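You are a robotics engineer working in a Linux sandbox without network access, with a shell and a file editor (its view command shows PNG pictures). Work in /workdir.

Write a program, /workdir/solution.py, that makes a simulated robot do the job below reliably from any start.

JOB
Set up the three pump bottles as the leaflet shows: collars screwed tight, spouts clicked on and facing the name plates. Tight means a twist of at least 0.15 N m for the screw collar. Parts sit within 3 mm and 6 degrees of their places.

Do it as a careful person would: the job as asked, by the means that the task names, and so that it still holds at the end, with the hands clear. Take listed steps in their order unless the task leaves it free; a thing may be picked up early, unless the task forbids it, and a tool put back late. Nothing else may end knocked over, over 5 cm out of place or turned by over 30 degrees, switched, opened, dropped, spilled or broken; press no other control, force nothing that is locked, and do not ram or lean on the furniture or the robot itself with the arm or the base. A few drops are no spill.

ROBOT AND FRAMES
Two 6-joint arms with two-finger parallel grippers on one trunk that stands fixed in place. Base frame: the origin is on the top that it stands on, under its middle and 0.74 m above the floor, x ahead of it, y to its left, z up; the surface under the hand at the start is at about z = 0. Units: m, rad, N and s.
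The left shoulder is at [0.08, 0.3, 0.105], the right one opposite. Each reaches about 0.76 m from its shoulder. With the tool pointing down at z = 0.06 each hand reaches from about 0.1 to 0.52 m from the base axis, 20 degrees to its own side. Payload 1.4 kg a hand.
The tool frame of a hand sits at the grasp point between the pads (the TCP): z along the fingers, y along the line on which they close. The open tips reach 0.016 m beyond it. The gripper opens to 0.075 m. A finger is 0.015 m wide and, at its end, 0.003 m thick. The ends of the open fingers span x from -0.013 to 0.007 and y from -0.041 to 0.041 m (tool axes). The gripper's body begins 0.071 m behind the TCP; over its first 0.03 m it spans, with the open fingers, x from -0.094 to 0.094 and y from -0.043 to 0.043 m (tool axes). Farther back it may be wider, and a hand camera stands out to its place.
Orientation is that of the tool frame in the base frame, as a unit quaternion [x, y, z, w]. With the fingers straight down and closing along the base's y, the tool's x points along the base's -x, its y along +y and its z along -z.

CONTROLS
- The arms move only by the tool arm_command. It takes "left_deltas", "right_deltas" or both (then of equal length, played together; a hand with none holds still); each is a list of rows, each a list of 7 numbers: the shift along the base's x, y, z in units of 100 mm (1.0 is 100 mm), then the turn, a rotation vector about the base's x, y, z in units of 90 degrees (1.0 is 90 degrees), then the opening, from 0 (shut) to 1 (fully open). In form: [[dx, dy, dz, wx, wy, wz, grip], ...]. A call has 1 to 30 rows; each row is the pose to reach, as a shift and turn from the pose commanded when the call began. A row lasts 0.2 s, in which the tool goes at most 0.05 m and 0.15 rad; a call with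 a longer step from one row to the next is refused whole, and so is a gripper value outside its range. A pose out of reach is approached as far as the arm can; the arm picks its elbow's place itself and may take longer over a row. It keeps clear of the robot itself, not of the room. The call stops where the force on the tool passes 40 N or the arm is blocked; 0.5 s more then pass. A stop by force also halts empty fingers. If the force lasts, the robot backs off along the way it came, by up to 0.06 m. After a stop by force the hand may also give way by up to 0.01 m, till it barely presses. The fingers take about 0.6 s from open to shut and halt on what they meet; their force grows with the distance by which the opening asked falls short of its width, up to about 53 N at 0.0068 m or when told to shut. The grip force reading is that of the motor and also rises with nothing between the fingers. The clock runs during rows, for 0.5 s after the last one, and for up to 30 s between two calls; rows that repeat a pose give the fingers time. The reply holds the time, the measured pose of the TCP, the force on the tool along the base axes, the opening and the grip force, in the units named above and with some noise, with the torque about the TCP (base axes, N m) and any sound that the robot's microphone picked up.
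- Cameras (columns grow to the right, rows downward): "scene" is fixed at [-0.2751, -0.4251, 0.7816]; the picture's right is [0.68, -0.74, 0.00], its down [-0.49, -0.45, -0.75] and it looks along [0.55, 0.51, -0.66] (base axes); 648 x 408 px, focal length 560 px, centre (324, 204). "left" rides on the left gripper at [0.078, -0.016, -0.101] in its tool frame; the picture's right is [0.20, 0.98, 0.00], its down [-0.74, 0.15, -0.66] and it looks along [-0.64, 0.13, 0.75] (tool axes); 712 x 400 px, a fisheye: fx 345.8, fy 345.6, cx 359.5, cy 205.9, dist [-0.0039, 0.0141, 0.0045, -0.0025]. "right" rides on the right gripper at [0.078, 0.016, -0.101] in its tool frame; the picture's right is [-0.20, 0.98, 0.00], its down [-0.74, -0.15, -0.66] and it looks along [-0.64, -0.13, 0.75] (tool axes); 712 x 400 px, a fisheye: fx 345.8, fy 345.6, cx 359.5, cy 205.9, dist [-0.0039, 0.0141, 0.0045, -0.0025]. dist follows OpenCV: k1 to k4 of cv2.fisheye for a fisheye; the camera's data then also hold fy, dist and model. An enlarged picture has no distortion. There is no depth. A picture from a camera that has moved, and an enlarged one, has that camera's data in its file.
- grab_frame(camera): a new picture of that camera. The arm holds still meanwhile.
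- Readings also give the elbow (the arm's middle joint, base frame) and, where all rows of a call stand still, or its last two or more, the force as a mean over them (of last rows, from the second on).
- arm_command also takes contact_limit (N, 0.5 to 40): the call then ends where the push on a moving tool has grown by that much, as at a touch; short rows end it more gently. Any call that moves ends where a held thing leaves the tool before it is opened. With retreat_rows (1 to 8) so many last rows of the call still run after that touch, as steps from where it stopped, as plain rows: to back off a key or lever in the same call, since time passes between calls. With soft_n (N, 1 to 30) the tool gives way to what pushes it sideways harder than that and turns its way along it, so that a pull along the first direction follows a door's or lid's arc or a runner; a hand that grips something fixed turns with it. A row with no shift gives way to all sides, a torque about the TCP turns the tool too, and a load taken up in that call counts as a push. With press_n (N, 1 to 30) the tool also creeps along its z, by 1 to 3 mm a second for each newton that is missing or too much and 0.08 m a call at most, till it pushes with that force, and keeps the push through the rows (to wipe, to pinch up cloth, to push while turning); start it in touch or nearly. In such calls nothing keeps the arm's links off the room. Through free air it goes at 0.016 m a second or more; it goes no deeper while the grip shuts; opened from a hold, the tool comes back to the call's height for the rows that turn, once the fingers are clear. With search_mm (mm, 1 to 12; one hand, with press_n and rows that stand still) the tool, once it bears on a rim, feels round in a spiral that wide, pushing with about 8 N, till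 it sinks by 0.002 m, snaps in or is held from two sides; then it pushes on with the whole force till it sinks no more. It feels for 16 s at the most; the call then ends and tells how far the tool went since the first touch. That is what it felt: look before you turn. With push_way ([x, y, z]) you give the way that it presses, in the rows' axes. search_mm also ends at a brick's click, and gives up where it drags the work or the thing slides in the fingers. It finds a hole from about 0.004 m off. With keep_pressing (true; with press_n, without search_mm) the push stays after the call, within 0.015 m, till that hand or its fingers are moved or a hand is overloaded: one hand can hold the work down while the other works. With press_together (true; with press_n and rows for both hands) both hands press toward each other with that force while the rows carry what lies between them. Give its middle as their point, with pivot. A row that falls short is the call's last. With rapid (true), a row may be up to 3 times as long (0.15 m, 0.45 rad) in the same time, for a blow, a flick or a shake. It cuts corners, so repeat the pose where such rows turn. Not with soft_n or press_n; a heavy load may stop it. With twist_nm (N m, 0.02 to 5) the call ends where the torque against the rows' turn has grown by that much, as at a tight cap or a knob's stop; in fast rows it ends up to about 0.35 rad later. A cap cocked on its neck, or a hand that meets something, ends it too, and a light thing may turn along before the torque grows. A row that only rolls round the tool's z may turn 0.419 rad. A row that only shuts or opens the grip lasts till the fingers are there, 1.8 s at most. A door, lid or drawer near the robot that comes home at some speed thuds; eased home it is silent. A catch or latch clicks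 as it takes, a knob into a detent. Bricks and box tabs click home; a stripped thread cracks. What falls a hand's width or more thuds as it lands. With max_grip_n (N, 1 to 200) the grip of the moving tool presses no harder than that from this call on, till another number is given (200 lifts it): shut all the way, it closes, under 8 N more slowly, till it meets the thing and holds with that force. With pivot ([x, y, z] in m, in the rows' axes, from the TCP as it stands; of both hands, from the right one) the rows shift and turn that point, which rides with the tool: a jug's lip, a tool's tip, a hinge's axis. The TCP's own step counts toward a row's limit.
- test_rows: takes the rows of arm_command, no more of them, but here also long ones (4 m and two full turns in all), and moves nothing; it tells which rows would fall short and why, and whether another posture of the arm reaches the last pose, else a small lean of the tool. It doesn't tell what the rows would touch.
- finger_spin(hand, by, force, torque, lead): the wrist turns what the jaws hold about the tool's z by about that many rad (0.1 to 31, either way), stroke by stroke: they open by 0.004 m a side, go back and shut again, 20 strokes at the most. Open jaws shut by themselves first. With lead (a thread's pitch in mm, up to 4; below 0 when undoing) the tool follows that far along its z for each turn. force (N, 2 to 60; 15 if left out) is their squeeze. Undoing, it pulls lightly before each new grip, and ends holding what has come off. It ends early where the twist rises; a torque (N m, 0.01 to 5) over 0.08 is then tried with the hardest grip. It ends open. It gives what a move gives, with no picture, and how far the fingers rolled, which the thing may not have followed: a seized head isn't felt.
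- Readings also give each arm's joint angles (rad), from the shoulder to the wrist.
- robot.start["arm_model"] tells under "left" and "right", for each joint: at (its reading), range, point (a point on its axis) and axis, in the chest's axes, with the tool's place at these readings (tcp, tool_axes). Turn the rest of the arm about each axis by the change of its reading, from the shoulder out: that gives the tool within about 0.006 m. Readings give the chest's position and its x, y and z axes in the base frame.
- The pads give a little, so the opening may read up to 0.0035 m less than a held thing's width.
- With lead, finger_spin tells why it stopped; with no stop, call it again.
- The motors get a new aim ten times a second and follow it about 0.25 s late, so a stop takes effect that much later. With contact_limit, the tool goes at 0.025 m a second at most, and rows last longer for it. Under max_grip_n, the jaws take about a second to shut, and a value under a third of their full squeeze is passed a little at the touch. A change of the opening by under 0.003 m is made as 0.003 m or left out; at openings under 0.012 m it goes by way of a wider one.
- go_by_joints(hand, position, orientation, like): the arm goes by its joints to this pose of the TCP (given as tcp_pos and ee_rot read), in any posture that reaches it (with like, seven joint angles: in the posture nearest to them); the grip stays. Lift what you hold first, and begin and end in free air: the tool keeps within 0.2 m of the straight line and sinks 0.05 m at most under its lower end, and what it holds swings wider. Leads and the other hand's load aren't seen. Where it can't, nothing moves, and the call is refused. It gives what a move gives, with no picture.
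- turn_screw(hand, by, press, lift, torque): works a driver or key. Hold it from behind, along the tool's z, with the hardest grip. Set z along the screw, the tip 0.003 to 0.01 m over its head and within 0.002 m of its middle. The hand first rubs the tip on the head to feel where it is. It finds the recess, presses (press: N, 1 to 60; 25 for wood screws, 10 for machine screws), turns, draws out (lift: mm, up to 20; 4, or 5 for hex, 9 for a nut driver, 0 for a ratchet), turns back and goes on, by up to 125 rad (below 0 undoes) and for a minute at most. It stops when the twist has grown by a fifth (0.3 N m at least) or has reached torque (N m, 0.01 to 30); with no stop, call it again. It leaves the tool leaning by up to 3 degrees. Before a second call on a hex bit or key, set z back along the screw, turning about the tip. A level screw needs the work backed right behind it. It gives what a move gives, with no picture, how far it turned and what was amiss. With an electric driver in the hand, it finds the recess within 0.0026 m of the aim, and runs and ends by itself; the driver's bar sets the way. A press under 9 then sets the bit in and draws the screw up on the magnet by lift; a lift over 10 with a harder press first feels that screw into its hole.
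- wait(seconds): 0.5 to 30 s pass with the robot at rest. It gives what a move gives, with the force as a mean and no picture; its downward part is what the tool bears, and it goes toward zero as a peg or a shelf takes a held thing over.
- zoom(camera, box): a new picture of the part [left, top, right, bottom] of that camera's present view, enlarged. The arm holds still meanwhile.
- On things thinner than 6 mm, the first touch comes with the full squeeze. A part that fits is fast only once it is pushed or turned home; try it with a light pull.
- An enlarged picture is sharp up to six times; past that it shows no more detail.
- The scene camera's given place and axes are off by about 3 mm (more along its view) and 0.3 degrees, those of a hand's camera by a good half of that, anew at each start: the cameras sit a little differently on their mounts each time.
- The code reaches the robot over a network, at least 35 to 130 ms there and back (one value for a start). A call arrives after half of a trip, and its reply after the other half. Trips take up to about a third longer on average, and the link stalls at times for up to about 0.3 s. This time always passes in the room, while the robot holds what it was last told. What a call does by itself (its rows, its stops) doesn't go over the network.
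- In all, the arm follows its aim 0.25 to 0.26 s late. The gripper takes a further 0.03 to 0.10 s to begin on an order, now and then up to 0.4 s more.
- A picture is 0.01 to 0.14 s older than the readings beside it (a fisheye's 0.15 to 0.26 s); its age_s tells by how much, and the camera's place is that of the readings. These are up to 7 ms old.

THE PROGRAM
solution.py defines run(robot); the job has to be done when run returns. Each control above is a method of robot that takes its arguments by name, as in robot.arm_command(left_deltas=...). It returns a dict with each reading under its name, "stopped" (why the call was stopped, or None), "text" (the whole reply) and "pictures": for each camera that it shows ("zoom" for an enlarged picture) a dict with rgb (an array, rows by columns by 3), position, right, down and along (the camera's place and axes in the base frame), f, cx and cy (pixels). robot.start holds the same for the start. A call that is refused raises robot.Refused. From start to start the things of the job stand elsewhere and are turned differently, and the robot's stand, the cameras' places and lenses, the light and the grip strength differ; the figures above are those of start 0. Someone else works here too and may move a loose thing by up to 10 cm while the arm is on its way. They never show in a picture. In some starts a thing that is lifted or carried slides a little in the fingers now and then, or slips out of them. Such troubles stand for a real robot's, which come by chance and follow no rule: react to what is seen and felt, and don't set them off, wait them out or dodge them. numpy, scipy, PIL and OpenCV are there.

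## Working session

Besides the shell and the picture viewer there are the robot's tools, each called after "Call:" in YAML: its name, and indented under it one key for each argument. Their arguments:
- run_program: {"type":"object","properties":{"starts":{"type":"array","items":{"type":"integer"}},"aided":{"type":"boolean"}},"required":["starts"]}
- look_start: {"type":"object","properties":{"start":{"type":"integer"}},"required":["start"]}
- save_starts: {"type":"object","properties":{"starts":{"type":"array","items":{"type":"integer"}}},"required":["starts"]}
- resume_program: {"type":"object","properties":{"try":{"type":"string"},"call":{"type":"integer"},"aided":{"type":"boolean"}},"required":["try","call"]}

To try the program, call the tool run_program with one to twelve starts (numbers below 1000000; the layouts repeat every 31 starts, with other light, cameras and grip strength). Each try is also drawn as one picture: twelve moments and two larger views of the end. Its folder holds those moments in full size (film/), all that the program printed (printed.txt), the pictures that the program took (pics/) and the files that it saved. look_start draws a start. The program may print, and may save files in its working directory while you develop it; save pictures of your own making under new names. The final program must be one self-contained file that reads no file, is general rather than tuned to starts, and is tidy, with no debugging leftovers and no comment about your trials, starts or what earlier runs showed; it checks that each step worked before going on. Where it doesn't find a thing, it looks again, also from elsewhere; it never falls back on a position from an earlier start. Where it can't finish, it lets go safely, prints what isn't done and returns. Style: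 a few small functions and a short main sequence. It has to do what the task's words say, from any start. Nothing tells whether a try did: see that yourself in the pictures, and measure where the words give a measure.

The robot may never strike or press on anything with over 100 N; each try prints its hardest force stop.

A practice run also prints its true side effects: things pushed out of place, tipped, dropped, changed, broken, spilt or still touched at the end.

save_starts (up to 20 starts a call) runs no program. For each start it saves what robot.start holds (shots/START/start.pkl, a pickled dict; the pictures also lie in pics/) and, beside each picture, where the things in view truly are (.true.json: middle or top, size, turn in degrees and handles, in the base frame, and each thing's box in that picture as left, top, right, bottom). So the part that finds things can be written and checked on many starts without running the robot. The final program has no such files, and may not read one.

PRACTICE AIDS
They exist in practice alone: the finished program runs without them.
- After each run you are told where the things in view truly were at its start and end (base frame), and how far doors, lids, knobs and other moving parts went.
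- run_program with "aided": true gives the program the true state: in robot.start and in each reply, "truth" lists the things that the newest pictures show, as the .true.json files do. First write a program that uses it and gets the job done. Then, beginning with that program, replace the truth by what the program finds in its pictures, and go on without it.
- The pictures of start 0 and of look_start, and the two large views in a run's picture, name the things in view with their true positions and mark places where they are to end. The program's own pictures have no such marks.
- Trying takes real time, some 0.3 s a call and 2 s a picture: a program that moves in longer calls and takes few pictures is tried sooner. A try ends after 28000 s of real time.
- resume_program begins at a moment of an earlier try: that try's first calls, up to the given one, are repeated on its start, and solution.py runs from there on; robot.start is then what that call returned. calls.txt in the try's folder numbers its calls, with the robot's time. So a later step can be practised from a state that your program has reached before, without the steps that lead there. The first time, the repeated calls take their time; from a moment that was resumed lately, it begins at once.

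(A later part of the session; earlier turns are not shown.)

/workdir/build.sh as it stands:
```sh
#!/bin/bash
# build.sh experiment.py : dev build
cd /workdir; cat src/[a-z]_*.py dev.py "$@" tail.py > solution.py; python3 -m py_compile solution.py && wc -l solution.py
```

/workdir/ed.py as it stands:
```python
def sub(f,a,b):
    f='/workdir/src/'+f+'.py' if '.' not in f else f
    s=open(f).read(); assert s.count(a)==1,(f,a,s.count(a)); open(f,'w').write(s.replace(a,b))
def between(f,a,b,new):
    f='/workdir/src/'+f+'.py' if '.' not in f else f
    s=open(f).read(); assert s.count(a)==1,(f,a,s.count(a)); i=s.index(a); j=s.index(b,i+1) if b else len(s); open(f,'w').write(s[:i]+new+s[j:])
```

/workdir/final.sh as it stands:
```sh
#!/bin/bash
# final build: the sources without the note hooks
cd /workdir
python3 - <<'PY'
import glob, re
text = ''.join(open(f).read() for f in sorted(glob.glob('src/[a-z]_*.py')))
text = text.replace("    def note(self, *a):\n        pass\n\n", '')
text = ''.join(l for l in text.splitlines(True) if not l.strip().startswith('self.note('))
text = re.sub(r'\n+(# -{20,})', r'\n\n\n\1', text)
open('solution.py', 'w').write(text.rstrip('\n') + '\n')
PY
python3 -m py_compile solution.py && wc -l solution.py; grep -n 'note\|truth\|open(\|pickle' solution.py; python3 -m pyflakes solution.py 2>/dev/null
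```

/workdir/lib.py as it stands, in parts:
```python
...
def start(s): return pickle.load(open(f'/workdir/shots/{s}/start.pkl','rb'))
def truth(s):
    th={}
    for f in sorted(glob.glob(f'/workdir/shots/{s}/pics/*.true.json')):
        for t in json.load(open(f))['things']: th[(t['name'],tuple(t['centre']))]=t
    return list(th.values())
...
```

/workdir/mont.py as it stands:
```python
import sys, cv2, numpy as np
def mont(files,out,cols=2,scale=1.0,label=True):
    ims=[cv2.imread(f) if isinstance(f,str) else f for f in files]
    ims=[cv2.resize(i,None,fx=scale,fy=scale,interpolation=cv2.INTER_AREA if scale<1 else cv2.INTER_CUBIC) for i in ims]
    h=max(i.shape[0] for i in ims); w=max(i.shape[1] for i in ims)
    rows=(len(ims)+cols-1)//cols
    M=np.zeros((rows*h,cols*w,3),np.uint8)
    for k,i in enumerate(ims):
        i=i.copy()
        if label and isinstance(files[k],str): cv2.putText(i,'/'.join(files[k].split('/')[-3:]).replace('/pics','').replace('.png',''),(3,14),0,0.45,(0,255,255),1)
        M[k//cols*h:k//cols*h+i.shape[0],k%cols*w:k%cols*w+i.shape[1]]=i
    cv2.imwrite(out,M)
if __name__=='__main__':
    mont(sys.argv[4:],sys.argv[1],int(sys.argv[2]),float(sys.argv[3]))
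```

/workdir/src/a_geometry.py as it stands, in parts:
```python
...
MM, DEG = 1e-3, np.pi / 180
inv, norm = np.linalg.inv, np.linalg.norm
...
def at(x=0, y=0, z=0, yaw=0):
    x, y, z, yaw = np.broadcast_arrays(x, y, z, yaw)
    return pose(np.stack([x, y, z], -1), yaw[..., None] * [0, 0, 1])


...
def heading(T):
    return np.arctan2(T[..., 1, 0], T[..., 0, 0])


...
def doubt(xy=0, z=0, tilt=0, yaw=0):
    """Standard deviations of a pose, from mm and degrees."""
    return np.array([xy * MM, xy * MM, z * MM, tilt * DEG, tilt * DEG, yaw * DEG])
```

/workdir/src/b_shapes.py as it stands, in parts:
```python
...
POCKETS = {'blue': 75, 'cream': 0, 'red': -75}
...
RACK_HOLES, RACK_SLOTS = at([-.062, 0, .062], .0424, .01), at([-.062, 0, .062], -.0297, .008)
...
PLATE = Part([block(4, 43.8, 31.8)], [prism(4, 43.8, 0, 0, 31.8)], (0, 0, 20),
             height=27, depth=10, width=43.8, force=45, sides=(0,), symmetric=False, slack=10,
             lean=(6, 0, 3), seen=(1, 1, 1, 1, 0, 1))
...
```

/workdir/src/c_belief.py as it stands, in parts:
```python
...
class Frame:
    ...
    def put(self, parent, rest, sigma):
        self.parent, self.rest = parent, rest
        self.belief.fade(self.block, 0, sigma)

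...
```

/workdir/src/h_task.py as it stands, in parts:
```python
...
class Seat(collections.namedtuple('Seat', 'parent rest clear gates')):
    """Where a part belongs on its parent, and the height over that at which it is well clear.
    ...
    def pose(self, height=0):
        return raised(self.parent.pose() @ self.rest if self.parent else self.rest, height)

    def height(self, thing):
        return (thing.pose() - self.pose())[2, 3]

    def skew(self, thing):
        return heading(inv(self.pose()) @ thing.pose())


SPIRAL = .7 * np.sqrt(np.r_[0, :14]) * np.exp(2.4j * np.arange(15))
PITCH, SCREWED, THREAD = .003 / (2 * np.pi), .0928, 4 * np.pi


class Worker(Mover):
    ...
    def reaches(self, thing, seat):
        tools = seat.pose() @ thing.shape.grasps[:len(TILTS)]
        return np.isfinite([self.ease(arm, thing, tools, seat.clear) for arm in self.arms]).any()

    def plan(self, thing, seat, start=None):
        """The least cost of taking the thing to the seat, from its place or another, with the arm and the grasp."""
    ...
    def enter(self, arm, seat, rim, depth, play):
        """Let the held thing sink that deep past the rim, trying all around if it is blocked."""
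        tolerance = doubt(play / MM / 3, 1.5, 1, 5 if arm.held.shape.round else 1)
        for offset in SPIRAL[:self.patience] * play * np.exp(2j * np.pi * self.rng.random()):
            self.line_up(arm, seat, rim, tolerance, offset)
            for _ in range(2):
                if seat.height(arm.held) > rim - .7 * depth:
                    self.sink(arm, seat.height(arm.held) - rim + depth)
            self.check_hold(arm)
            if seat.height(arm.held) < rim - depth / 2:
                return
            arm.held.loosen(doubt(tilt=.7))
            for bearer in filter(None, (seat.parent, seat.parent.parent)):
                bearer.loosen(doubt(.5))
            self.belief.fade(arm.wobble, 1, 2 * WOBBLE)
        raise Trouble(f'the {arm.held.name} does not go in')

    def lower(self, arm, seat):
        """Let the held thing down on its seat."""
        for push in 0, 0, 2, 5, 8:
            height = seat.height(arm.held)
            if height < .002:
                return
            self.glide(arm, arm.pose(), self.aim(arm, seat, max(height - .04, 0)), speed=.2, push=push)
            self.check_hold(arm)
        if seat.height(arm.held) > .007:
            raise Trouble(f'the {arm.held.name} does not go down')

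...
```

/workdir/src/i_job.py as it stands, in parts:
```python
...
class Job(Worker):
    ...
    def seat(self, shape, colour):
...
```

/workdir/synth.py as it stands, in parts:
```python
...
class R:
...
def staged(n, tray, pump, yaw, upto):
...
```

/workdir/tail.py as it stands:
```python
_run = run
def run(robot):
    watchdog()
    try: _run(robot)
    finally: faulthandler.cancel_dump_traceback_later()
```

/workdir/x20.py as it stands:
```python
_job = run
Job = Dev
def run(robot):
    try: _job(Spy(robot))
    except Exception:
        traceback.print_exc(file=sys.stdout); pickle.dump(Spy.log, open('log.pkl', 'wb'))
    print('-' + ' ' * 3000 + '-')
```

```bash
cd /workdir; cat src/b_shapes.py | sed -n 60,224p
```

```text
    vectors = edges[:, 3:12].reshape(-1, 3) @ T[:3, :3].T
    return np.c_[apply(T, edges[:, :3]), vectors.reshape(-1, 9), edges[:, 12]]


def hidden(eye, points, solids, grow):
    """Which points lie in or behind one of the solids."""
    covered = np.zeros(len(points), bool)
    for place, size in solids:
        near, far = apply(inv(place), eye[None])[0], apply(inv(place), points)
        reach = np.abs(FACES) @ (size[:3] - [size[3], size[3], 0]) + size[3] * (FACES[:, 2] == 0) + grow
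        slope = (far - near) @ FACES.T + 1e-12
        cut = (reach - FACES @ near) / slope
        covered |= np.where(slope < 0, cut, 0).max(1) < np.where(slope > 0, cut, 1).min(1)
    return covered


def gaps(balls, solids):
    """How far each sphere [x, y, z, radius] is from the nearest solid."""
    gap, centres = np.ones(balls.shape[:-1]), balls[..., :3].reshape(-1, 3)
    low, high = centres.min(0), centres.max(0)
    for place, (a, b, c, r) in solids:
        if norm(place[:3, 3] - place[:3, 3].clip(low, high)) > norm([a, b, c]) + .07:
            continue
        x, y, z = abs(place[:3, :3].T @ (centres - place[:3, 3]).T) - np.c_[[a - r, b - r, c]]
        flat = np.hypot(np.maximum(x, 0), np.maximum(y, 0)) + np.minimum(np.maximum(x, y), 0) - r
        distance = np.hypot(np.maximum(flat, 0), np.maximum(z, 0)) + np.minimum(np.maximum(flat, z), 0)
        gap = np.minimum(gap, distance.reshape(gap.shape) - balls[..., 3])
    return gap


LOOSE, FALLEN = doubt(3, 1, .3, 4), doubt(7, 7, 7, 10)


class Shape:
    """Edges for the cameras, solids for the planner, and the yaws (degrees) to try when searching."""
    seen, step, loose, upright, fallen = 1, 3 * MM, np.diag(LOOSE ** 2), True, None

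    def __init__(self, edges, solids, middle=(0, 0, 0), yaws=(0,)):
        self.edges, self.solids, self.middle = np.vstack(edges), solids, np.array(middle) * MM
        self.radius = norm(self.edges[:, :3] - self.middle, axis=1).max()
        self.rests, self.centre, self.outlines = at(yaw=np.array(yaws) * DEG), np.eye(4), {}
        self.balls = np.vstack([self.filled(*solid) for solid in solids] + [np.zeros((0, 4))])

    @staticmethod
    def filled(place, size):
        r = max(size[:3].min(), size[:3].max() / 6)
        spans = [np.linspace(r - half, half - r, int(half / r + .7)) if half > 1.3 * r else [0] for half in size[:3]]
        centres = apply(place, np.array(list(itertools.product(*spans))))
        return np.c_[centres, np.full(len(centres), r)]

    def facing(self, eye):
        """The edges that show from there: sharp ones and outlines."""
        view = eye - self.edges[:, :3]
        first, second = (view * self.edges[:, 6:9]).sum(1) > 0, (view * self.edges[:, 9:12]).sum(1) > 0
        edges = self.edges[np.where(self.edges[:, 12] > 0, first | second, first ^ second)]
        return edges[~hidden(eye, edges[:, :3], self.solids, -.6 * MM)]

    def outline(self, eye):
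        """Ninety of the edges that show from about there."""
        side = tuple((8 * unit(eye - self.middle)).round())
        if side not in self.outlines:
            edges = self.facing(eye)
            self.outlines[side] = edges[np.linspace(0, len(edges) - 1, 90).astype(int)]
        return self.outlines[side]

    def tipped(self, yaw, tilt, roll=0):
        """The shape's pose when it is turned so and touches the table, with its middle over the origin."""
        T = at(yaw=yaw) @ pose(turn=np.asarray(tilt)[..., None] * [0, 1, 0]) @ at(yaw=roll) @ pose(-self.middle)
        return raised(T, -apply(T, self.edges[:, :3])[..., 2].min(-1))

    def tumbled(self, tilts, rolls):
        """A copy that is sought at these tilts and rolls (degrees), on the table and on the tray."""
        shape = copy.copy(self)
        yaw, tilt, roll = np.array(list(itertools.product(range(0, 360, 15), tilts, rolls))).T
        rests, pivot = self.tipped(yaw * DEG, tilt * DEG, roll * DEG), pose(self.middle)
        shape.rests = np.vstack([rests, raised(rests[(roll == 0) & (tilt < 100)], .03)])
        spread = twist(pivot @ moved(1e-3 * np.diag(FALLEN)) @ inv(pivot)) / 1e-3
        shape.step, shape.loose, shape.upright = 5 * MM, spread.T @ spread, False
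        return shape


class Part(Shape):
    """A shape that is handled: the grip is at a height over its foot, that deep beyond the TCP, and that far aside.

    The hand aims as if the part stood with the lean, and lifts it by the rise.  What its camera can't tell
    of the held part's pose is not seen, and taken to stay as it was gripped.  A rough grasp turns the part
    as the fingers shut, so it only serves to set it down elsewhere."""
    loose = np.diag(doubt(3, 1, .3, 8) ** 2)

    def __init__(self, *shape, height, depth, width, force, sides, symmetric, slack=18, rise=45,
                 aside=0, lean=(0, 0, 0), seen=1):
        super().__init__(*shape)
        self.least, self.width, self.gape, self.rise = np.array([max(width - 5, .5), width, width + slack, rise]) * MM
        self.centre, self.force, self.symmetric, self.seen = at(z=height * MM), force, symmetric, np.array(seen)
        self.round = symmetric and len(sides) > 4
        self.turns = at(yaw=np.array(sides if symmetric else [0]) * DEG)
        self.lean = self.centre @ pose(turn=np.array(lean) * DEG) @ inv(self.centre)
        grasps = self.centre @ at(yaw=np.array(sides) * DEG) @ at(aside * MM) @ pointing(0, np.r_[TILTS, STEEP][:, None])
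        low = raised(grasps[len(TILTS):], -min(28, .4 * height) * MM)
        self.grasps = np.vstack([grasps @ at(z=-depth * MM), low @ at(z=-max(8, depth) * MM)])
        self.roughness = np.zeros(self.grasps.shape[:2])


def nozzle_push(grasps):
    """How far (mm) the fingers may push a spout's nozzle aside at each grasp."""
    x, y, z = np.moveaxis(apply(inv(grasps) @ NOZZLE, np.arange(14, 42)[:, None] * [0, 0, MM]), -1, 0) / MM
    beside = (np.interp(z, *np.transpose(FINGER)[:2]) - 5 < x) & (x < 12) & (z < 19)
    return (beside * (abs(y) - 9.5)).max(-1).clip(0)


# The hand's tilts against a part's axis.  The steep ones are for what lies, and also grip nearer to its foot.
TILTS = np.array([-45, -30, -15, 0, 10, 20, 30, 36, 42, 47, 52, 60, 75]) * DEG
STEEP = np.array([-132, -120, -105, -90, -75, -60, -52, 90, 105, 120, 132, 141]) * DEG
SIDES = np.arange(16) * np.pi / 8
FACES = np.vstack([np.c_[np.cos(SIDES), np.sin(SIDES), np.zeros(16)], [[0, 0, 1], [0, 0, -1]]])
FINGER = (-58, -69, 26.6, 3.5, .6), (-35, -49, 17, 2.4, .6), (-12, -30, 7.6, 1.3, .6), (14.6, -5.4, 2.8, 0, 1)
TRAY_TOP = 33.7
POCKETS = {'blue': 75, 'cream': 0, 'red': -75}
TRAY = Shape([block(100, 230, TRAY_TOP, step=4)]
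             + [rim(a, b, r, at(x * MM, y * MM, TRAY_TOP * MM)) for y in POCKETS.values()
                for a, b, r, x in ((52.2, 52.2, 4, 14), (5.4, 45.6, 1.5, -37))],
             [prism(100, 230, 0, 0, TRAY_TOP)], (0, 0, 30), range(-9, 10, 3))
RACK = Shape([block(180, 88, 18, at(y=-.0185), 6), block(180, 40, 98, at(y=.0425), 6)],
             [prism(180, 85, 0, 0, 18, y=-20), prism(180, 36, 0, 0, 98, y=44.5)], (0, 0, 18), range(-30, 31, 3))
RACK_HOLES, RACK_SLOTS = at([-.062, 0, .062], .0424, .01), at([-.062, 0, .062], -.0297, .008)
BOTTLE = Part([loft([ring(49 - 2 * d, 49 - 2 * d, 5.6 - d, z, 4) for d, z in
                     ((3, 0), (1, 0), (0, 1.5), (0, 86.5), (1, 88), (3, 88))], 'oooo', step=4),
               lathe([(11.4, 91), (11.4, 103), (10.4, 104), (8, 104), (8, 103.5)], 'oos')],
              [prism(49, 49, 5.6, 0, 88), drum(11.4, 88, 104)], (0, 0, 60), range(0, 90, 10),
              height=72, depth=0, width=49, force=40, sides=range(0, 360, 90), symmetric=True)
PUMP = Part([lathe([(0, 0), (2.4, 0), (2.4, 52), (7, 62), (7, 88), (11.2, 88), (11.2, 90), (6.9, 90), (6.9, 104),
                    (4, 104), (4, 123.2), (3.2, 124), (0, 124)], 'o-o-os-s-oo')],
            [drum(2.4, 0, 62), drum(6.9, 62, 104), drum(11.2, 88, 90), drum(4, 104, 124)], (0, 0, 95),
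            height=100.5, depth=10, width=13.8, force=40, sides=range(0, 360, 15), symmetric=True, rise=100)
COLLAR = Part([lathe([(12.5, .5), (12.5, 0), (15.7, 0), (15.7, 15.9), (14.9, 16.7), (7.3, 16.7), (7.3, 16.2)], 'ssoss')],
              [drum(15.7, 0, 16.7)], (0, 0, 10),
              height=11, depth=10, width=31.4, force=25, sides=range(0, 360, 15), symmetric=True)
NOZZLE = pose((0, 0, .0171), (0, 90 * DEG, 0))
SPOUT = Part([lathe([(0, 0), (9, 0), (9, 11.8), (12.5, 11.8), (12.5, 21.5), (11.6, 22.4), (0, 22.4)], 'o-oos'),
              lathe([(3.1, 13.5), (3.1, 33)], '', NOZZLE, 1),
              lathe([(3, 1), (2.9, 8), (0, 8)], 'o', pose((.034, 0, .0171), (0, 125 * DEG, 0)), 1)],
             [drum(9, 0, 11.8), drum(12.5, 11.8, 22.4), (NOZZLE @ at(z=.025), np.array([3.1, 3.1, 13, 3.1]) * MM)],
             (0, 0, 16), range(0, 360, 10), height=16, depth=10, width=25, force=40,
             sides=(-58, -45, -30, -13, 0, 13, 30, 45, 58, 135, 152, 167, 180, 193, 208, 225), symmetric=False)
SPOUT.roughness = nozzle_push(SPOUT.grasps)
PLATE = Part([block(4, 43.8, 31.8)], [prism(4, 43.8, 0, 0, 31.8)], (0, 0, 20),
             height=27, depth=10, width=43.8, force=45, sides=(0,), symmetric=False, slack=10,
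             lean=(6, 0, 3), seen=(1, 1, 1, 1, 0, 1))
PLATE_BY_FACES = Part([PLATE.edges], PLATE.solids, (0, 0, 20), height=26, depth=10, width=4, force=50,
                      sides=(90, 270), symmetric=False, slack=11, aside=11, seen=(1, 1, 0, 0, 0, 1))
BOTTLE.fallen = BOTTLE.tumbled((0, 20, 45, 70, 90, 110, 128, 150, 180), (0, 30, 60))
PUMP.fallen = PUMP.tumbled((68, 84, 100), [0])
COLLAR.fallen = COLLAR.tumbled((0, 90, 180), [0])
LEAN = pose((0, 0, .006), (0, 30 * DEG, 0))
LEAFLET = Shape([block(.1, w, h, LEAN @ at(0, y * MM, z * MM), 12) for w, h, y, z in
                 ((420, 297, 0, 0), (200, 257, 100, 8), (200, 257, 0, 8), (400, 129, 0, 8), (90, 40, -150, 42))],
                [(LEAN @ at(.021, 0, .145), np.array([.02, .21, .152, 0]))], (60, 0, 100), np.arange(-6, 7, 1.5))
POLE = [drum(51, 0, 40), drum(36, 40, 95), (pose((-.078, 0, .31), (0, -18 * DEG, 0)), np.array([.02, .02, .26, .02]))]
FOOT = [prism(72, 220, 0, 0, 40)]
# Beside the tray's part of the table stand the things of other jobs, on the left with their leaflet.
NEIGHBOURS = [prism(328, 800, 25, 0, 66, 36, 733), prism(500, 800, 0, 0, 45, -50, -850),
              (at(.2, .68) @ LEAFLET.solids[0][0], LEAFLET.solids[0][1])]
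TABLE = np.array([[-.37, -.41], [.27, .45]])
```

```bash
cd /workdir; cat src/g_motion.py; cat synth.py
```

```text
# ---------------------------------------------------------------- moving without touching

PARKED, SWUNG_OUT = np.array([[-1, -.3, 1.7, 1.2, np.pi / 2, 0], [-1.4, .5, .8, 1.2, np.pi / 2, 0]])
BACK, BERTH, ROOM, ABOVE_ALL = .045, .013, .026, .27


class Mover(World):
    snapped = False

    def take_in(self, reply):
        self.reply = reply
        self.snapped |= 'snap' in reply['text']
        for arm in self.arms:
            arm.read(reply)

    def jump(self, arm):
        """Go to the parking place by the joints, which also makes the commanded pose known."""
        T = arm.fk(PARKED)
        orientation = Rotation.from_matrix(T[:3, :3]).as_quat().tolist()
        self.take_in(self.ask('go_by_joints', hand=arm.name, position=T[:3, 3].tolist(), orientation=orientation))
        arm.command, arm.adrift = PARKED, False

    def unfold(self):
        """Both hands rise out of their start, open and park."""
        rows = np.c_[np.linspace(.125, 1, 8)[:, None] ** [1, 1, 1, 1, 2, 1] * [0, 0, 1.3, 0, -.4, 0], np.ones(8)].tolist()
        self.take_in(self.ask('arm_command', left_deltas=rows, right_deltas=rows))
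        for arm in self.arms:
            self.jump(arm)

    def send(self, arm, commands, **options):
        """Play joint commands, one to a row, with more rows where a step is too long."""
        commands = np.vstack([arm.command, commands])
        for _ in range(4):
            long = np.flatnonzero(arm.strides(commands) > .98)
            commands = np.insert(commands, long + 1, (commands[long] + commands[long + 1]) / 2, 0)
        for part in np.array_split(commands[1:], (len(commands) + 28) // 30):
            start, T = arm.fk(arm.command), arm.fk(part)
            turns = twist(T @ inv(start))[:, 3:] / (90 * DEG)
            rows = np.c_[(T - start)[:, :3, 3] * 10, turns, np.full(len(part), arm.opening / OPEN)].tolist()
            self.take_in(self.ask('arm_command', **{arm.name + '_deltas': rows}, **options))
            arm.command = part[-1]
            if self.reply['stopped'] or 'out of reach' in self.reply['text']:
                arm.command, arm.adrift = arm.q, True
            if self.reply['stopped']:
                raise Trouble(self.reply['stopped'])
            if "the robot's body" in self.reply['text']:
                arm.refused = np.vstack([arm.refused, part[-1]])
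                if norm((T[-1] - arm.read_pose)[:3, 3]) > .012:
                    raise Trouble('too near to the robot itself')

    def drive(self, arm, path, speed=.85, push=0, **options):
        """Make the readings follow a closely spaced path, at one speed or one for each piece.

        Pictures are older than their readings, so the last rows let the arm come to rest."""
        strides, commands = arm.strides(path) / speed, path + arm.lags(path) + arm.give(path, push)
        count = int(strides.sum()) + 3
        pace = np.cumsum(np.minimum(np.arange(count) + 1, count - np.arange(count)).clip(0, 3))
        commands = resampled(commands, strides, pace / pace[-1]).clip(*arm.range.T)
        self.send(arm, np.vstack([commands] + [commands[-1]] * 3), **options)

    def glide(self, arm, *poses, speed=.4, **options):
        """Bring the tool truly along straight lines through the poses, the first of which is near."""
        tools = line(poses)
        path = arm.joints_for(tools)
        if arm.margin(path).min() < 0:
            raise Trouble('out of reach')
        path = arm.joints_for(tools, arm.lags(np.vstack([np.linspace(arm.q, path[0], 8), path]))[8:])
        self.drive(arm, np.vstack([np.linspace(arm.q, path[0], 8), path]), speed, **options)

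    def lift(self, arm, height=BACK):
        """Raise the tool straight up, by that much or as far as the arm can and need."""
        tools = raised(arm.pose(), np.linspace(0, height, 21))
        reachable = np.cumprod((arm.margin(arm.joints_for(tools)) > .5 * DEG) & (tools[:, 2, 3] < ABOVE_ALL)).sum()
        if reachable > 1:
            self.glide(arm, tools[0], tools[reachable - 1], speed=.3)

    def nudge(self, arm, step, rows=3):
        """Turn some joints a little, and leave the others stuck where they are."""
        way, rest, friction = np.sign(step), arm.q + arm.give(arm.q), arm.friction(arm.q)
        lag = arm.command - rest
        lag = np.where(step, way * (way * lag).clip(friction, 1.5 * friction), lag * [1, 1, .4, .4, .4, .4])
        goal = (rest + step + lag).clip(*arm.range.T)
        self.send(arm, arm.command + np.linspace(0, 1 + 2 / rows, rows + 3)[1:, None].clip(0, 1) * (goal - arm.command))

    def settle(self, arm, goal, tip, tolerance, hover=0):
        """Bring a frame that rides with the tool to an upright goal, or that high over it on the shoulder's arc.

        Each joint that moves stops a little at random, so as few as will do are nudged.  True if none was."""
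        for nudges in range(6):
            tools = arm.true_links(arm.q + 1e-5 * np.eye(7, 6, -1), arm.command - arm.q)[-1]
            errors = twist(inv(goal) @ tools @ tip)
            arc = (errors[2] - errors[0]) / (errors[2, 2] - errors[0, 2]) * [1, 1, 0, 1, 1, 1]
            errors = (errors - errors[:, 2:3] * arc - [0, 0, hover, 0, 0, 0]) / tolerance
            J = (errors[1:] - errors[0]).T / 1e-5 * np.array(list(itertools.product([0, 1], repeat=6)))[:, None]
            steps = -np.linalg.pinv(J) @ errors[0] * J.any(1)
            left = ((errors[0] + (J @ steps[..., None])[..., 0]) ** 2).sum(1) + ((J * SCATTER) ** 2).sum((1, 2))
            left += 2 * J.any((1, 2)) + (steps ** 2).sum(1) / (2 * DEG) ** 2
            best = np.where(arm.margin(arm.q + steps) > 0, left, np.inf).argmin()
            if best == 0:
                break
            self.nudge(arm, steps[best])
        return nudges == 0

    def sink(self, arm, depth):
        """Lower the tool with the shoulder alone, which keeps it on a known arc."""
        self.nudge(arm, -depth / arm.jacobian(arm.q)[2, 1] * np.eye(6)[1], 6)

    def relax(self, arm):
        """Stop pressing on anything."""
        command = arm.q + arm.lags(arm.q[None])[0] + arm.give(arm.q)
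        if norm(command - arm.command) > .5 * DEG:
            self.send(arm, np.linspace(arm.command, command, 5)[1:])

    def press(self, arm, push):
        """Push down with that force."""
        goal = arm.q + arm.give(arm.q, push)
        self.send(arm, arm.command + np.linspace(0, 1.5, 7)[1:, None].clip(0, 1) * (goal - arm.command))

    def grip(self, arm, opening, force=60):
        self.relax(arm)
        arm.opening = opening
        self.send(arm, arm.command[None], max_grip_n=force)

    def obstacles(self, arm, *without):
        limbs = self.arms[arm is self.arms[0]].balls(PARKED, OPEN)[:40]
        return self.solids(arm.held, *without) + [(pose(ball[:3]), ball[[3, 3, 3, 3]]) for ball in limbs]

    def crowding(self, arm, q, width, solids, room, load=()):
        """For each posture, how far things intrude on the room wanted around the arm, and the least gap.

        Also how far the hand is outside the berth that the robot keeps from its own body."""
        balls = arm.balls(q, width, load)
        own, moving, hand = balls[..., None, :7:2, :], balls[..., 5:, :], balls[..., 17:, :]
        gap = np.minimum(gaps(moving, solids), moving[..., 2] - moving[..., 3])
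        to_own = (norm(hand[..., None, :3] - own[..., :3], axis=-1) - own[..., 3]).min(-1) - hand[..., 3]
        gap[..., 12:] = np.minimum(gap[..., 12:], to_own)
        size = moving[..., 3].clip(0, .02)
        return ((np.maximum(1 - gap / (room + size), 0) ** 2).sum(-1), (gap - .2 * size).min(-1),
                np.minimum(to_own, gaps(hand, self.body)).min(-1) - BERTH)

    def park(self, arm):
        if arm.adrift:
            self.pass_to(arm, PARKED + [.1, .1, 0, 0, 0, 0])
            self.jump(arm)
        elif norm(arm.q - PARKED) > .2:
            self.pass_to(arm, PARKED)

    def travel(self, arm, goal):
        """Go to a posture, with the other arm parked."""
        self.park(self.arms[arm is self.arms[0]])
        if arm.adrift:
            self.park(arm)
        self.pass_to(arm, goal)

    def pass_to(self, arm, goal):
        """Follow the best route to a posture.  A fast arm cuts corners, so it slows down where there is little room."""
        path, gap = self.route(arm, goal)
        self.drive(arm, path, (minimum_filter1d(gap[1:], 7).repeat(3) / .045).clip(.22, .5 if arm.held else .85))
        if norm((arm.fk(goal) - arm.read_pose)[:3, 3]) > .025 and not arm.adrift:
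            raise Trouble('something is in the way')

    def judge(self, arm, paths, lengths):
        """For each path: its cost, how much room it lacks, and the least gap around the arm at every third point.

        The gap is to widen soon after the start and to narrow late.  What is carried is best kept low and upright."""
        load = [placed(arm.held.seen_from(arm)(), arm.held.shape.balls)] if arm.held else []
        crowd, gap, berth = self.crowding(arm, paths[:, ::3], max(arm.width, arm.opening), self.obstacles(arm), .018, load)
        tools = arm.fk(paths[:, ::3])
        wanted = [gap[:, [end]] + .4 * norm((tools - tools[:, [end]])[..., :3, 3], axis=-1) for end in (0, -1)]
        lack = (np.min(wanted, 0).clip(None, ROOM) - gap).max(1) + 3 * np.maximum(.01 - berth, 0).mean(1)
        costs = lengths * (1 + 2 * crowd.mean(1)) + 400 * lack + 1000 * np.maximum(.003 - gap.min(1), 0)
        if arm.held:
            places = tools @ arm.held.seen_from(arm)()
            costs += (25 * places[..., 2, 3] + 4 * norm(places[..., :2, 2], axis=-1)).mean(1)
        return costs, lack, gap

    def route(self, arm, goal):
        """The best of many paths to a posture, each by way of two others, and the gaps along it."""
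        lifts = np.array(list(itertools.product([0, .1, .25, .5], repeat=2)))[..., None]
        arches, options = np.array([arm.q, goal]) + np.vstack([lifts * [0, -1, 0, k, 0, 0] for k in (0, 1)]), []
        for spread in 0, .2, .1, .05, .35, .2, .1, .05, .5, .2, .1, .05:
            centres = [options[0][4]] * 16 if 0 < spread < .3 else arches
            vias = self.rng.normal(centres, spread).clip(*(arm.range + [.03, -.03]).T)
            routes = [np.array([arm.q, *pair, goal]) for pair in vias]
            lengths = norm(np.diff(routes, axis=1) * [1.5, 1.5, 1.5, 1, 1, .7], axis=2)
            paths = np.array([resampled(*both, np.linspace(0, 1, 91)) for both in zip(routes, lengths)])
            options = sorted([*options, *zip(*self.judge(arm, paths, lengths.sum(1)), paths, vias)], key=lambda option: option[0])
            _, lack, gap, path, _ = options[0]
            if lack < .003 and (spread == .05 or not (spread or arm.held)):
                break
        if gap.min() < min(gap[0], 0) - .004:
            raise Trouble('no clear way')
        return path, gap

    def postures(self, arm):
        """Many random postures with the hand well over the table."""
        low = .22 if self.home is not None and self.lost()[:1] in ([self.tray], [self.rack]) else .16
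        reach, swing, height, roll, tilt = self.rng.uniform([.1, -2, low, -1.5, -.3], [.5, 2, .3, 1.5, .7], (3000, 5)).T
        q = arm.ik(at(*arm.points[0, :2], yaw=swing) @ at(reach, 0, height) @ pointing(roll, tilt))
        return q[arm.margin(q) > .1]

    def shortlist(self, arm, q, worth):
        """The numbers of the worthiest postures that leave room all around the arm."""
        ranked = np.argsort(-worth)[:120]
        return ranked[self.crowding(arm, q[ranked], OPEN, self.obstacles(arm), .02)[1] > .04][:30]

    def take_best(self, options):
        """Of the options (merit, arm, posture), go to the best.  Returns its arm."""
        if not options:
            raise Trouble('no free place for a look')
        _, arm, q = max(options, key=lambda option: option[0])
        self.travel(arm, q)
        return arm

    def show(self, arm):
        """Take the held thing to where the scene camera sees it from the side."""
        q, lens, view, options = self.postures(arm), self.lenses['scene'], inv(self.scene.pose()), []
        places = view @ arm.true_links(q, 0)[-1] @ arm.held.seen_from(arm)()
        eyes, other = unit(inv(places)[:, :3, 3]), self.arms[arm is self.arms[0]].balls(PARKED, OPEN)
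        worth = abs(eyes[:, 0]) * eyes[:, 1] ** 4 * lens.inside(places[:, :3, 3], 30)
        for k in self.shortlist(arm, q, worth):
            lens.block(view, self.solids(arm.held), np.vstack([arm.balls(q[k], arm.width), other]))
            options.append((worth[k] * lens.visible(arm.held.shape, places[k])[1] ** 3, arm, q[k]))
        self.take_best(options)

    def view(self, arms, points, used=(), from_above=False):
        """Send one of the arms to where its camera sees the points best, away from used views.  Returns that arm."""
        options = []
        for arm in arms:
            q, lens = self.postures(arm), self.lenses[arm.name]
            views = inv(arm.true_links(q, 0)[-1] @ arm.camera.rest)
            spots = apply(views, thinned(points, 200))
            worth = np.minimum(1, .35 / norm(spots, axis=-1)) ** 2 * (abs(lens.project(spots) - [356, 160]) < [290, 130]).all(-1)
            for view in used:
                worth *= np.minimum(1, norm((views @ inv(view))[:, None, :3, 3], axis=-1) / .2) ** 2
            if from_above:
                worth *= -(unit(spots) * views[:, None, :3, 2]).sum(-1)
            for k in self.shortlist(arm, q, worth.sum(1)):
                lens.block(views[k], self.solids(), arm.balls(q[k], arm.width))
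                options.append(((worth[k] * lens.sees(spots[k])).sum(), arm, q[k]))
        return self.take_best(options)

    def ease(self, arm, thing, tools, rise, least=0):
        """The cost of gripping or releasing the thing at each tool pose; infinite where the arm can't."""
        q = arm.joints_for(raised(tools[..., None, :, :], np.array([0, .2, .5, 1]) * max(rise, BACK)))
        margin, costs = arm.margin(q).min(-1), np.full(tools.shape[:-2], np.inf)
        good = (margin > 3 * DEG) & (tools[..., 2, 2] < .1) & (abs(q[..., :1, :] - arm.refused).max(-1) > .1).all(-1)
        if good.any():
            solids, sight = self.obstacles(arm, thing), np.linspace(.3, 1, 8)[:, None] * np.r_[arm.camera.rest[:3, 3], 0]
            crowd, gap, berth = self.crowding(arm, q[good], thing.shape.gape, solids, .006)
            tilt, reach = np.arccos(-tools[good, 2, 2].clip(-1, 1)), norm(tools[good, :2, 3] - arm.points[0, :2], axis=-1)
            costs[good] = np.where(gap.min(-1) > least, .3 * crowd.sum(-1) + 2 * tilt ** 2 + 4 * reach ** 2
                                   + 2 * np.maximum(1 - margin[good] / .25, 0) ** 2
                                   + 3 * np.maximum(1 - berth.min(-1) / .01, 0) ** 2
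                                   + 4 * (gaps(placed(tools[good], sight), solids).min(-1) < .005), np.inf)
        return costs


from lib import *
class R:
    Refused = RuntimeError
    def __init__(s, st): s.start = st
def world(n):
    w = Job(R(start(n))); th = truth(n)
    def get(k): return [t for t in th if k in t['name']]
    def P(t, dyaw=0): return at(t['centre'][0], t['centre'][1], 0, (t['yaw'] + dyaw) * DEG)
    return w, get, P
def staged(n, tray, pump, yaw, upto):
    w = Job(R(start(n))); s = doubt(.1)
    w.home = at(*tray); w.tray.put(None, w.home, s)
    w.rack.put(None, at(*pump, 0, yaw * DEG) @ at(0, -.0424), s)
    w.leaflet.put(None, w.home @ at(.19), s)
    for things in w.kinds[:upto]:
        for t, c in zip(things, POCKETS):
            seat = w.seat(t.shape, c); t.put(seat.parent, seat.rest, s); w.seated[t.shape, c] = t
    return w
def dissect(w, arm, thing, tool, rise):
    q = arm.joints_for(raised(tool, np.array([0, .2, .5, 1]) * max(rise, BACK)))
    crowd, gap, berth = w.crowding(arm, q, thing.shape.gape, w.obstacles(arm, thing), .006)
    m = np.minimum(q - arm.range[:, 0], arm.range[:, 1] - q)
    return f"q {(q[0]/DEG).round()} margin {(m.min(1)/DEG).round()} j{m.min(0).argmin()} gap {(gap/MM).round()} berth {(berth/MM).round()} cost {w.ease(arm, thing, tool[None], rise)[0]:.1f}"
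```

```bash
cd /workdir; python3 - <<'E'
from ed import *
sub('h_task', """    def skew(self, thing):
        return heading(inv(self.pose()) @ thing.pose())
""", """    def skew(self, thing):
        return heading(inv(self.pose()) @ thing.pose())

    def missed(self, thing):
        \"\"\"True for a plate that has skidded off beside its slot.\"\"\"
        return thing.shape is PLATE and self.parent and abs((inv(self.pose()) @ thing.pose())[0, 3]) > .0035
""")
sub('h_task', "            if seat.height(arm.held) < rim - depth / 2:\n", "            if seat.height(arm.held) < rim - depth / 2 and not seat.missed(arm.held):\n")
sub('h_task', "        if seat.height(arm.held) > .007:\n", "        if seat.height(arm.held) > (.0052 if arm.held.shape is PLATE else .007):\n")
E
./build.sh x20.py >/dev/null; cat lib.py | head -30; python3 - <<'E'
from lib import *
for t in truth(0): print({k: t[k] for k in ('name','centre','yaw') if k in t})
E
```

```text
import pickle,sys,time,json,glob,os
from mont import mont
PARTS=os.environ.get('PARTS','a_geometry b_shapes c_belief d_vision e_arm f_world g_motion h_task i_job').split()
for n in PARTS: exec(compile(open(f'/workdir/src/{n}.py').read(),f'/workdir/src/{n}.py','exec'))
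np.set_printoptions(precision=2,suppress=True,linewidth=170)
def start(s): return pickle.load(open(f'/workdir/shots/{s}/start.pkl','rb'))
def truth(s):
    th={}
    for f in sorted(glob.glob(f'/workdir/shots/{s}/pics/*.true.json')):
        for t in json.load(open(f))['things']: th[(t['name'],tuple(t['centre']))]=t
    return list(th.values())
def dots(I,uv,col=(0,255,0),scale=1):
    for u in (uv+.5)*scale-.5: cv2.circle(I,tuple(int(x) for x in (u*8).round().clip(-1e5,1e5)),7,col,-1,cv2.LINE_AA,3)
{'name': 'blue square bottle', 'centre': [0.226, 0.111, 0.052], 'yaw': 122.0}
{'name': 'white pump', 'centre': [0.383, 0.303, 0.072], 'yaw': 75.0}
{'name': 'blue name plate', 'centre': [0.305, 0.249, 0.024], 'yaw': -105.0}
{'name': 'cream square bottle', 'centre': [0.247, -0.179, 0.052], 'yaw': -118.0}
{'name': 'white pump', 'centre': [0.323, 0.319, 0.072], 'yaw': 75.0}
{'name': 'cream name plate', 'centre': [0.245, 0.265, 0.024], 'yaw': -105.0}
{'name': 'red square bottle', 'centre': [0.455, -0.064, 0.052], 'yaw': -16.0}
{'name': 'white pump', 'centre': [0.263, 0.335, 0.072], 'yaw': 76.0}
{'name': 'red name plate', 'centre': [0.365, 0.234, 0.024], 'yaw': -105.0}
{'name': 'screw collar', 'centre': [0.171, 0.042, 0.008], 'yaw': 179.0}
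{'name': 'pump spout', 'centre': [0.474, 0.039, 0.011], 'yaw': 159.0}
{'name': 'screw collar', 'centre': [0.557, 0.34, 0.008], 'yaw': -139.0}
{'name': 'pump spout', 'centre': [0.22, -0.024, 0.011], 'yaw': 119.0}
{'name': 'pump spout', 'centre': [0.349, -0.209, 0.011], 'yaw': 90.0}
{'name': 'drying rack', 'centre': [0.312, 0.278, 0.049], 'yaw': 75.0}
{'name': 'medium hair roller', 'centre': [0.363, 0.411, 0.031], 'yaw': 90.0}
```

```bash
cd /workdir; ls -d */ | head -30; ls runs 2>/dev/null | tail -5; ls tries 2>/dev/null | tail -8; nproc
```

```text
__pycache__/
fall/
old/
pics/
runs/
shots/
src/
start0/
059_start209
060_start193
060_start197
060_start199
060_start209
2
```

```bash
cd /workdir; cat > /tmp/sl.py <<'E'
import sys; sys.path.insert(0,'/workdir')
from synth import *
t0=time.time()
for n in range(31):
    th = truth(n)
    rack=[t for t in th if t['name']=='drying rack']
    tray=[t for t in th if 'tray' in t['name']]
    if not rack: print(n,'no rack'); continue
    if n==0: print(set(t['name'] for t in th))
    w = Job(R(start(n))); s = doubt(.1)
    pl=[t for t in th if 'name plate' in t['name']]
    c=np.mean([t['centre'] for t in pl],0)
    if len(pl)<3: print(n,'plates',len(pl)); continue
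    w.home = at(*(tray[0]['centre'][:2] if tray else (.36,0))); w.tray.put(None, w.home, s)
    w.rack.put(None, at(c[0],c[1],0,(rack[0]['yaw']-90)*DEG) @ at(0,.0297), s)
    w.leaflet.put(None, w.home @ at(.19), s)
    for things in w.kinds[:4]:
        for t, col in zip(things, POCKETS):
            seat = w.seat(t.shape, col); t.put(seat.parent, seat.rest, s); w.seated[t.shape, col] = t
    plates=w.kinds[4]
    for p,slot in zip(plates,RACK_SLOTS): p.put(w.rack,slot,s)
    out=[]
    for slack in 10,14:
        PLATE.gape=PLATE.width+slack*MM
        out.append(np.array([[w.plan(p,w.seat(PLATE,col))[0] for col in POCKETS] for p in plates]))
    print(n, bool(tray), np.isinf(out[0]).sum(), np.isinf(out[1]).sum(), np.nanmax(np.where(np.isfinite(out[1]),out[1]-out[0],np.nan)).round(1), flush=True)
    if time.time()-t0>50: break
E
timeout 70 python3 /tmp/sl.py 2>&1 | grep -v Warn | tail -40
```

```text
  print(n, bool(tray), np.isinf(out[0]).sum(), np.isinf(out[1]).sum(), np.nanmax(np.where(np.isfinite(out[1]),out[1]-out[0],np.nan)).round(1), flush=True)
{'red name plate', 'cream name plate', 'cream square bottle', 'white pump', 'screw collar', 'pump spout', 'red square bottle', 'blue name plate', 'drying rack', 'blue square bottle', 'medium hair roller'}
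0 False 6 6 0.2
1 no rack
2 no rack
3 no rack
4 no rack
5 no rack
6 False 6 6 0.2
7 no rack
8 False 3 3 0.2
9 False 6 6 0.2
10 no rack
11 no rack
12 no rack
13 no rack
14 False 3 3 0.2
15 False 3 3 0.2
16 False 3 3 0.2
17 False 3 3 0.2
18 no rack
19 no rack
20 no rack
21 no rack
22 no rack
23 False 3 3 0.2
24 no rack
25 no rack
26 no rack
27 False 3 3 0.2
28 no rack
29 no rack
30 False 6 6 0.2
```

```bash
cd /workdir; cat > /tmp/sl.py <<'E'
import sys; sys.path.insert(0,'/workdir')
from synth import *
t0=time.time(); rng=np.random.default_rng(1); tot=np.zeros((2,2),int); st=start(0)
for k in range(80):
    tray=rng.uniform([.28,-.08],[.42,.08]); side=rng.choice([-1,1])
    pump=tray+[rng.uniform(-.1,.15), side*rng.uniform(.22,.32)+.04]
    w=staged(0,tray,pump,rng.uniform(-25,25),4)
    plates=w.kinds[4]
    for p,slot in zip(plates,RACK_SLOTS): p.put(w.rack,slot,doubt(.1))
    for i,slack in enumerate((10,14)):
        PLATE.gape=PLATE.width+slack*MM
        tot[i,0]+=sum(np.isinf(w.plan(p,Seat(w.rack,p.rest,.025,[]))[0]) for p in plates)
    for p,c in zip(plates,POCKETS):
        s=w.seat(PLATE,c); p.put(w.tray,s.rest,doubt(.1))
    for i,slack in enumerate((10,14)):
        PLATE.gape=PLATE.width+slack*MM
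        tot[i,1]+=sum(not w.reaches(p,w.seat(PLATE,c)) for p,c in zip(plates,POCKETS))
    if time.time()-t0>15: break
print(k+1,tot)
E
timeout 40 python3 /tmp/sl.py 2>&1 | tail -5
```

```text
39 [[ 4  0]
 [11  0]]
```

```bash
cd /workdir; ./final.sh; cp solution.py old/final_061.py; rm -rf old/src_061; cp -r src old/src_061
```

```text
1813 solution.py
455:        """Take note of what may hide things."""
```

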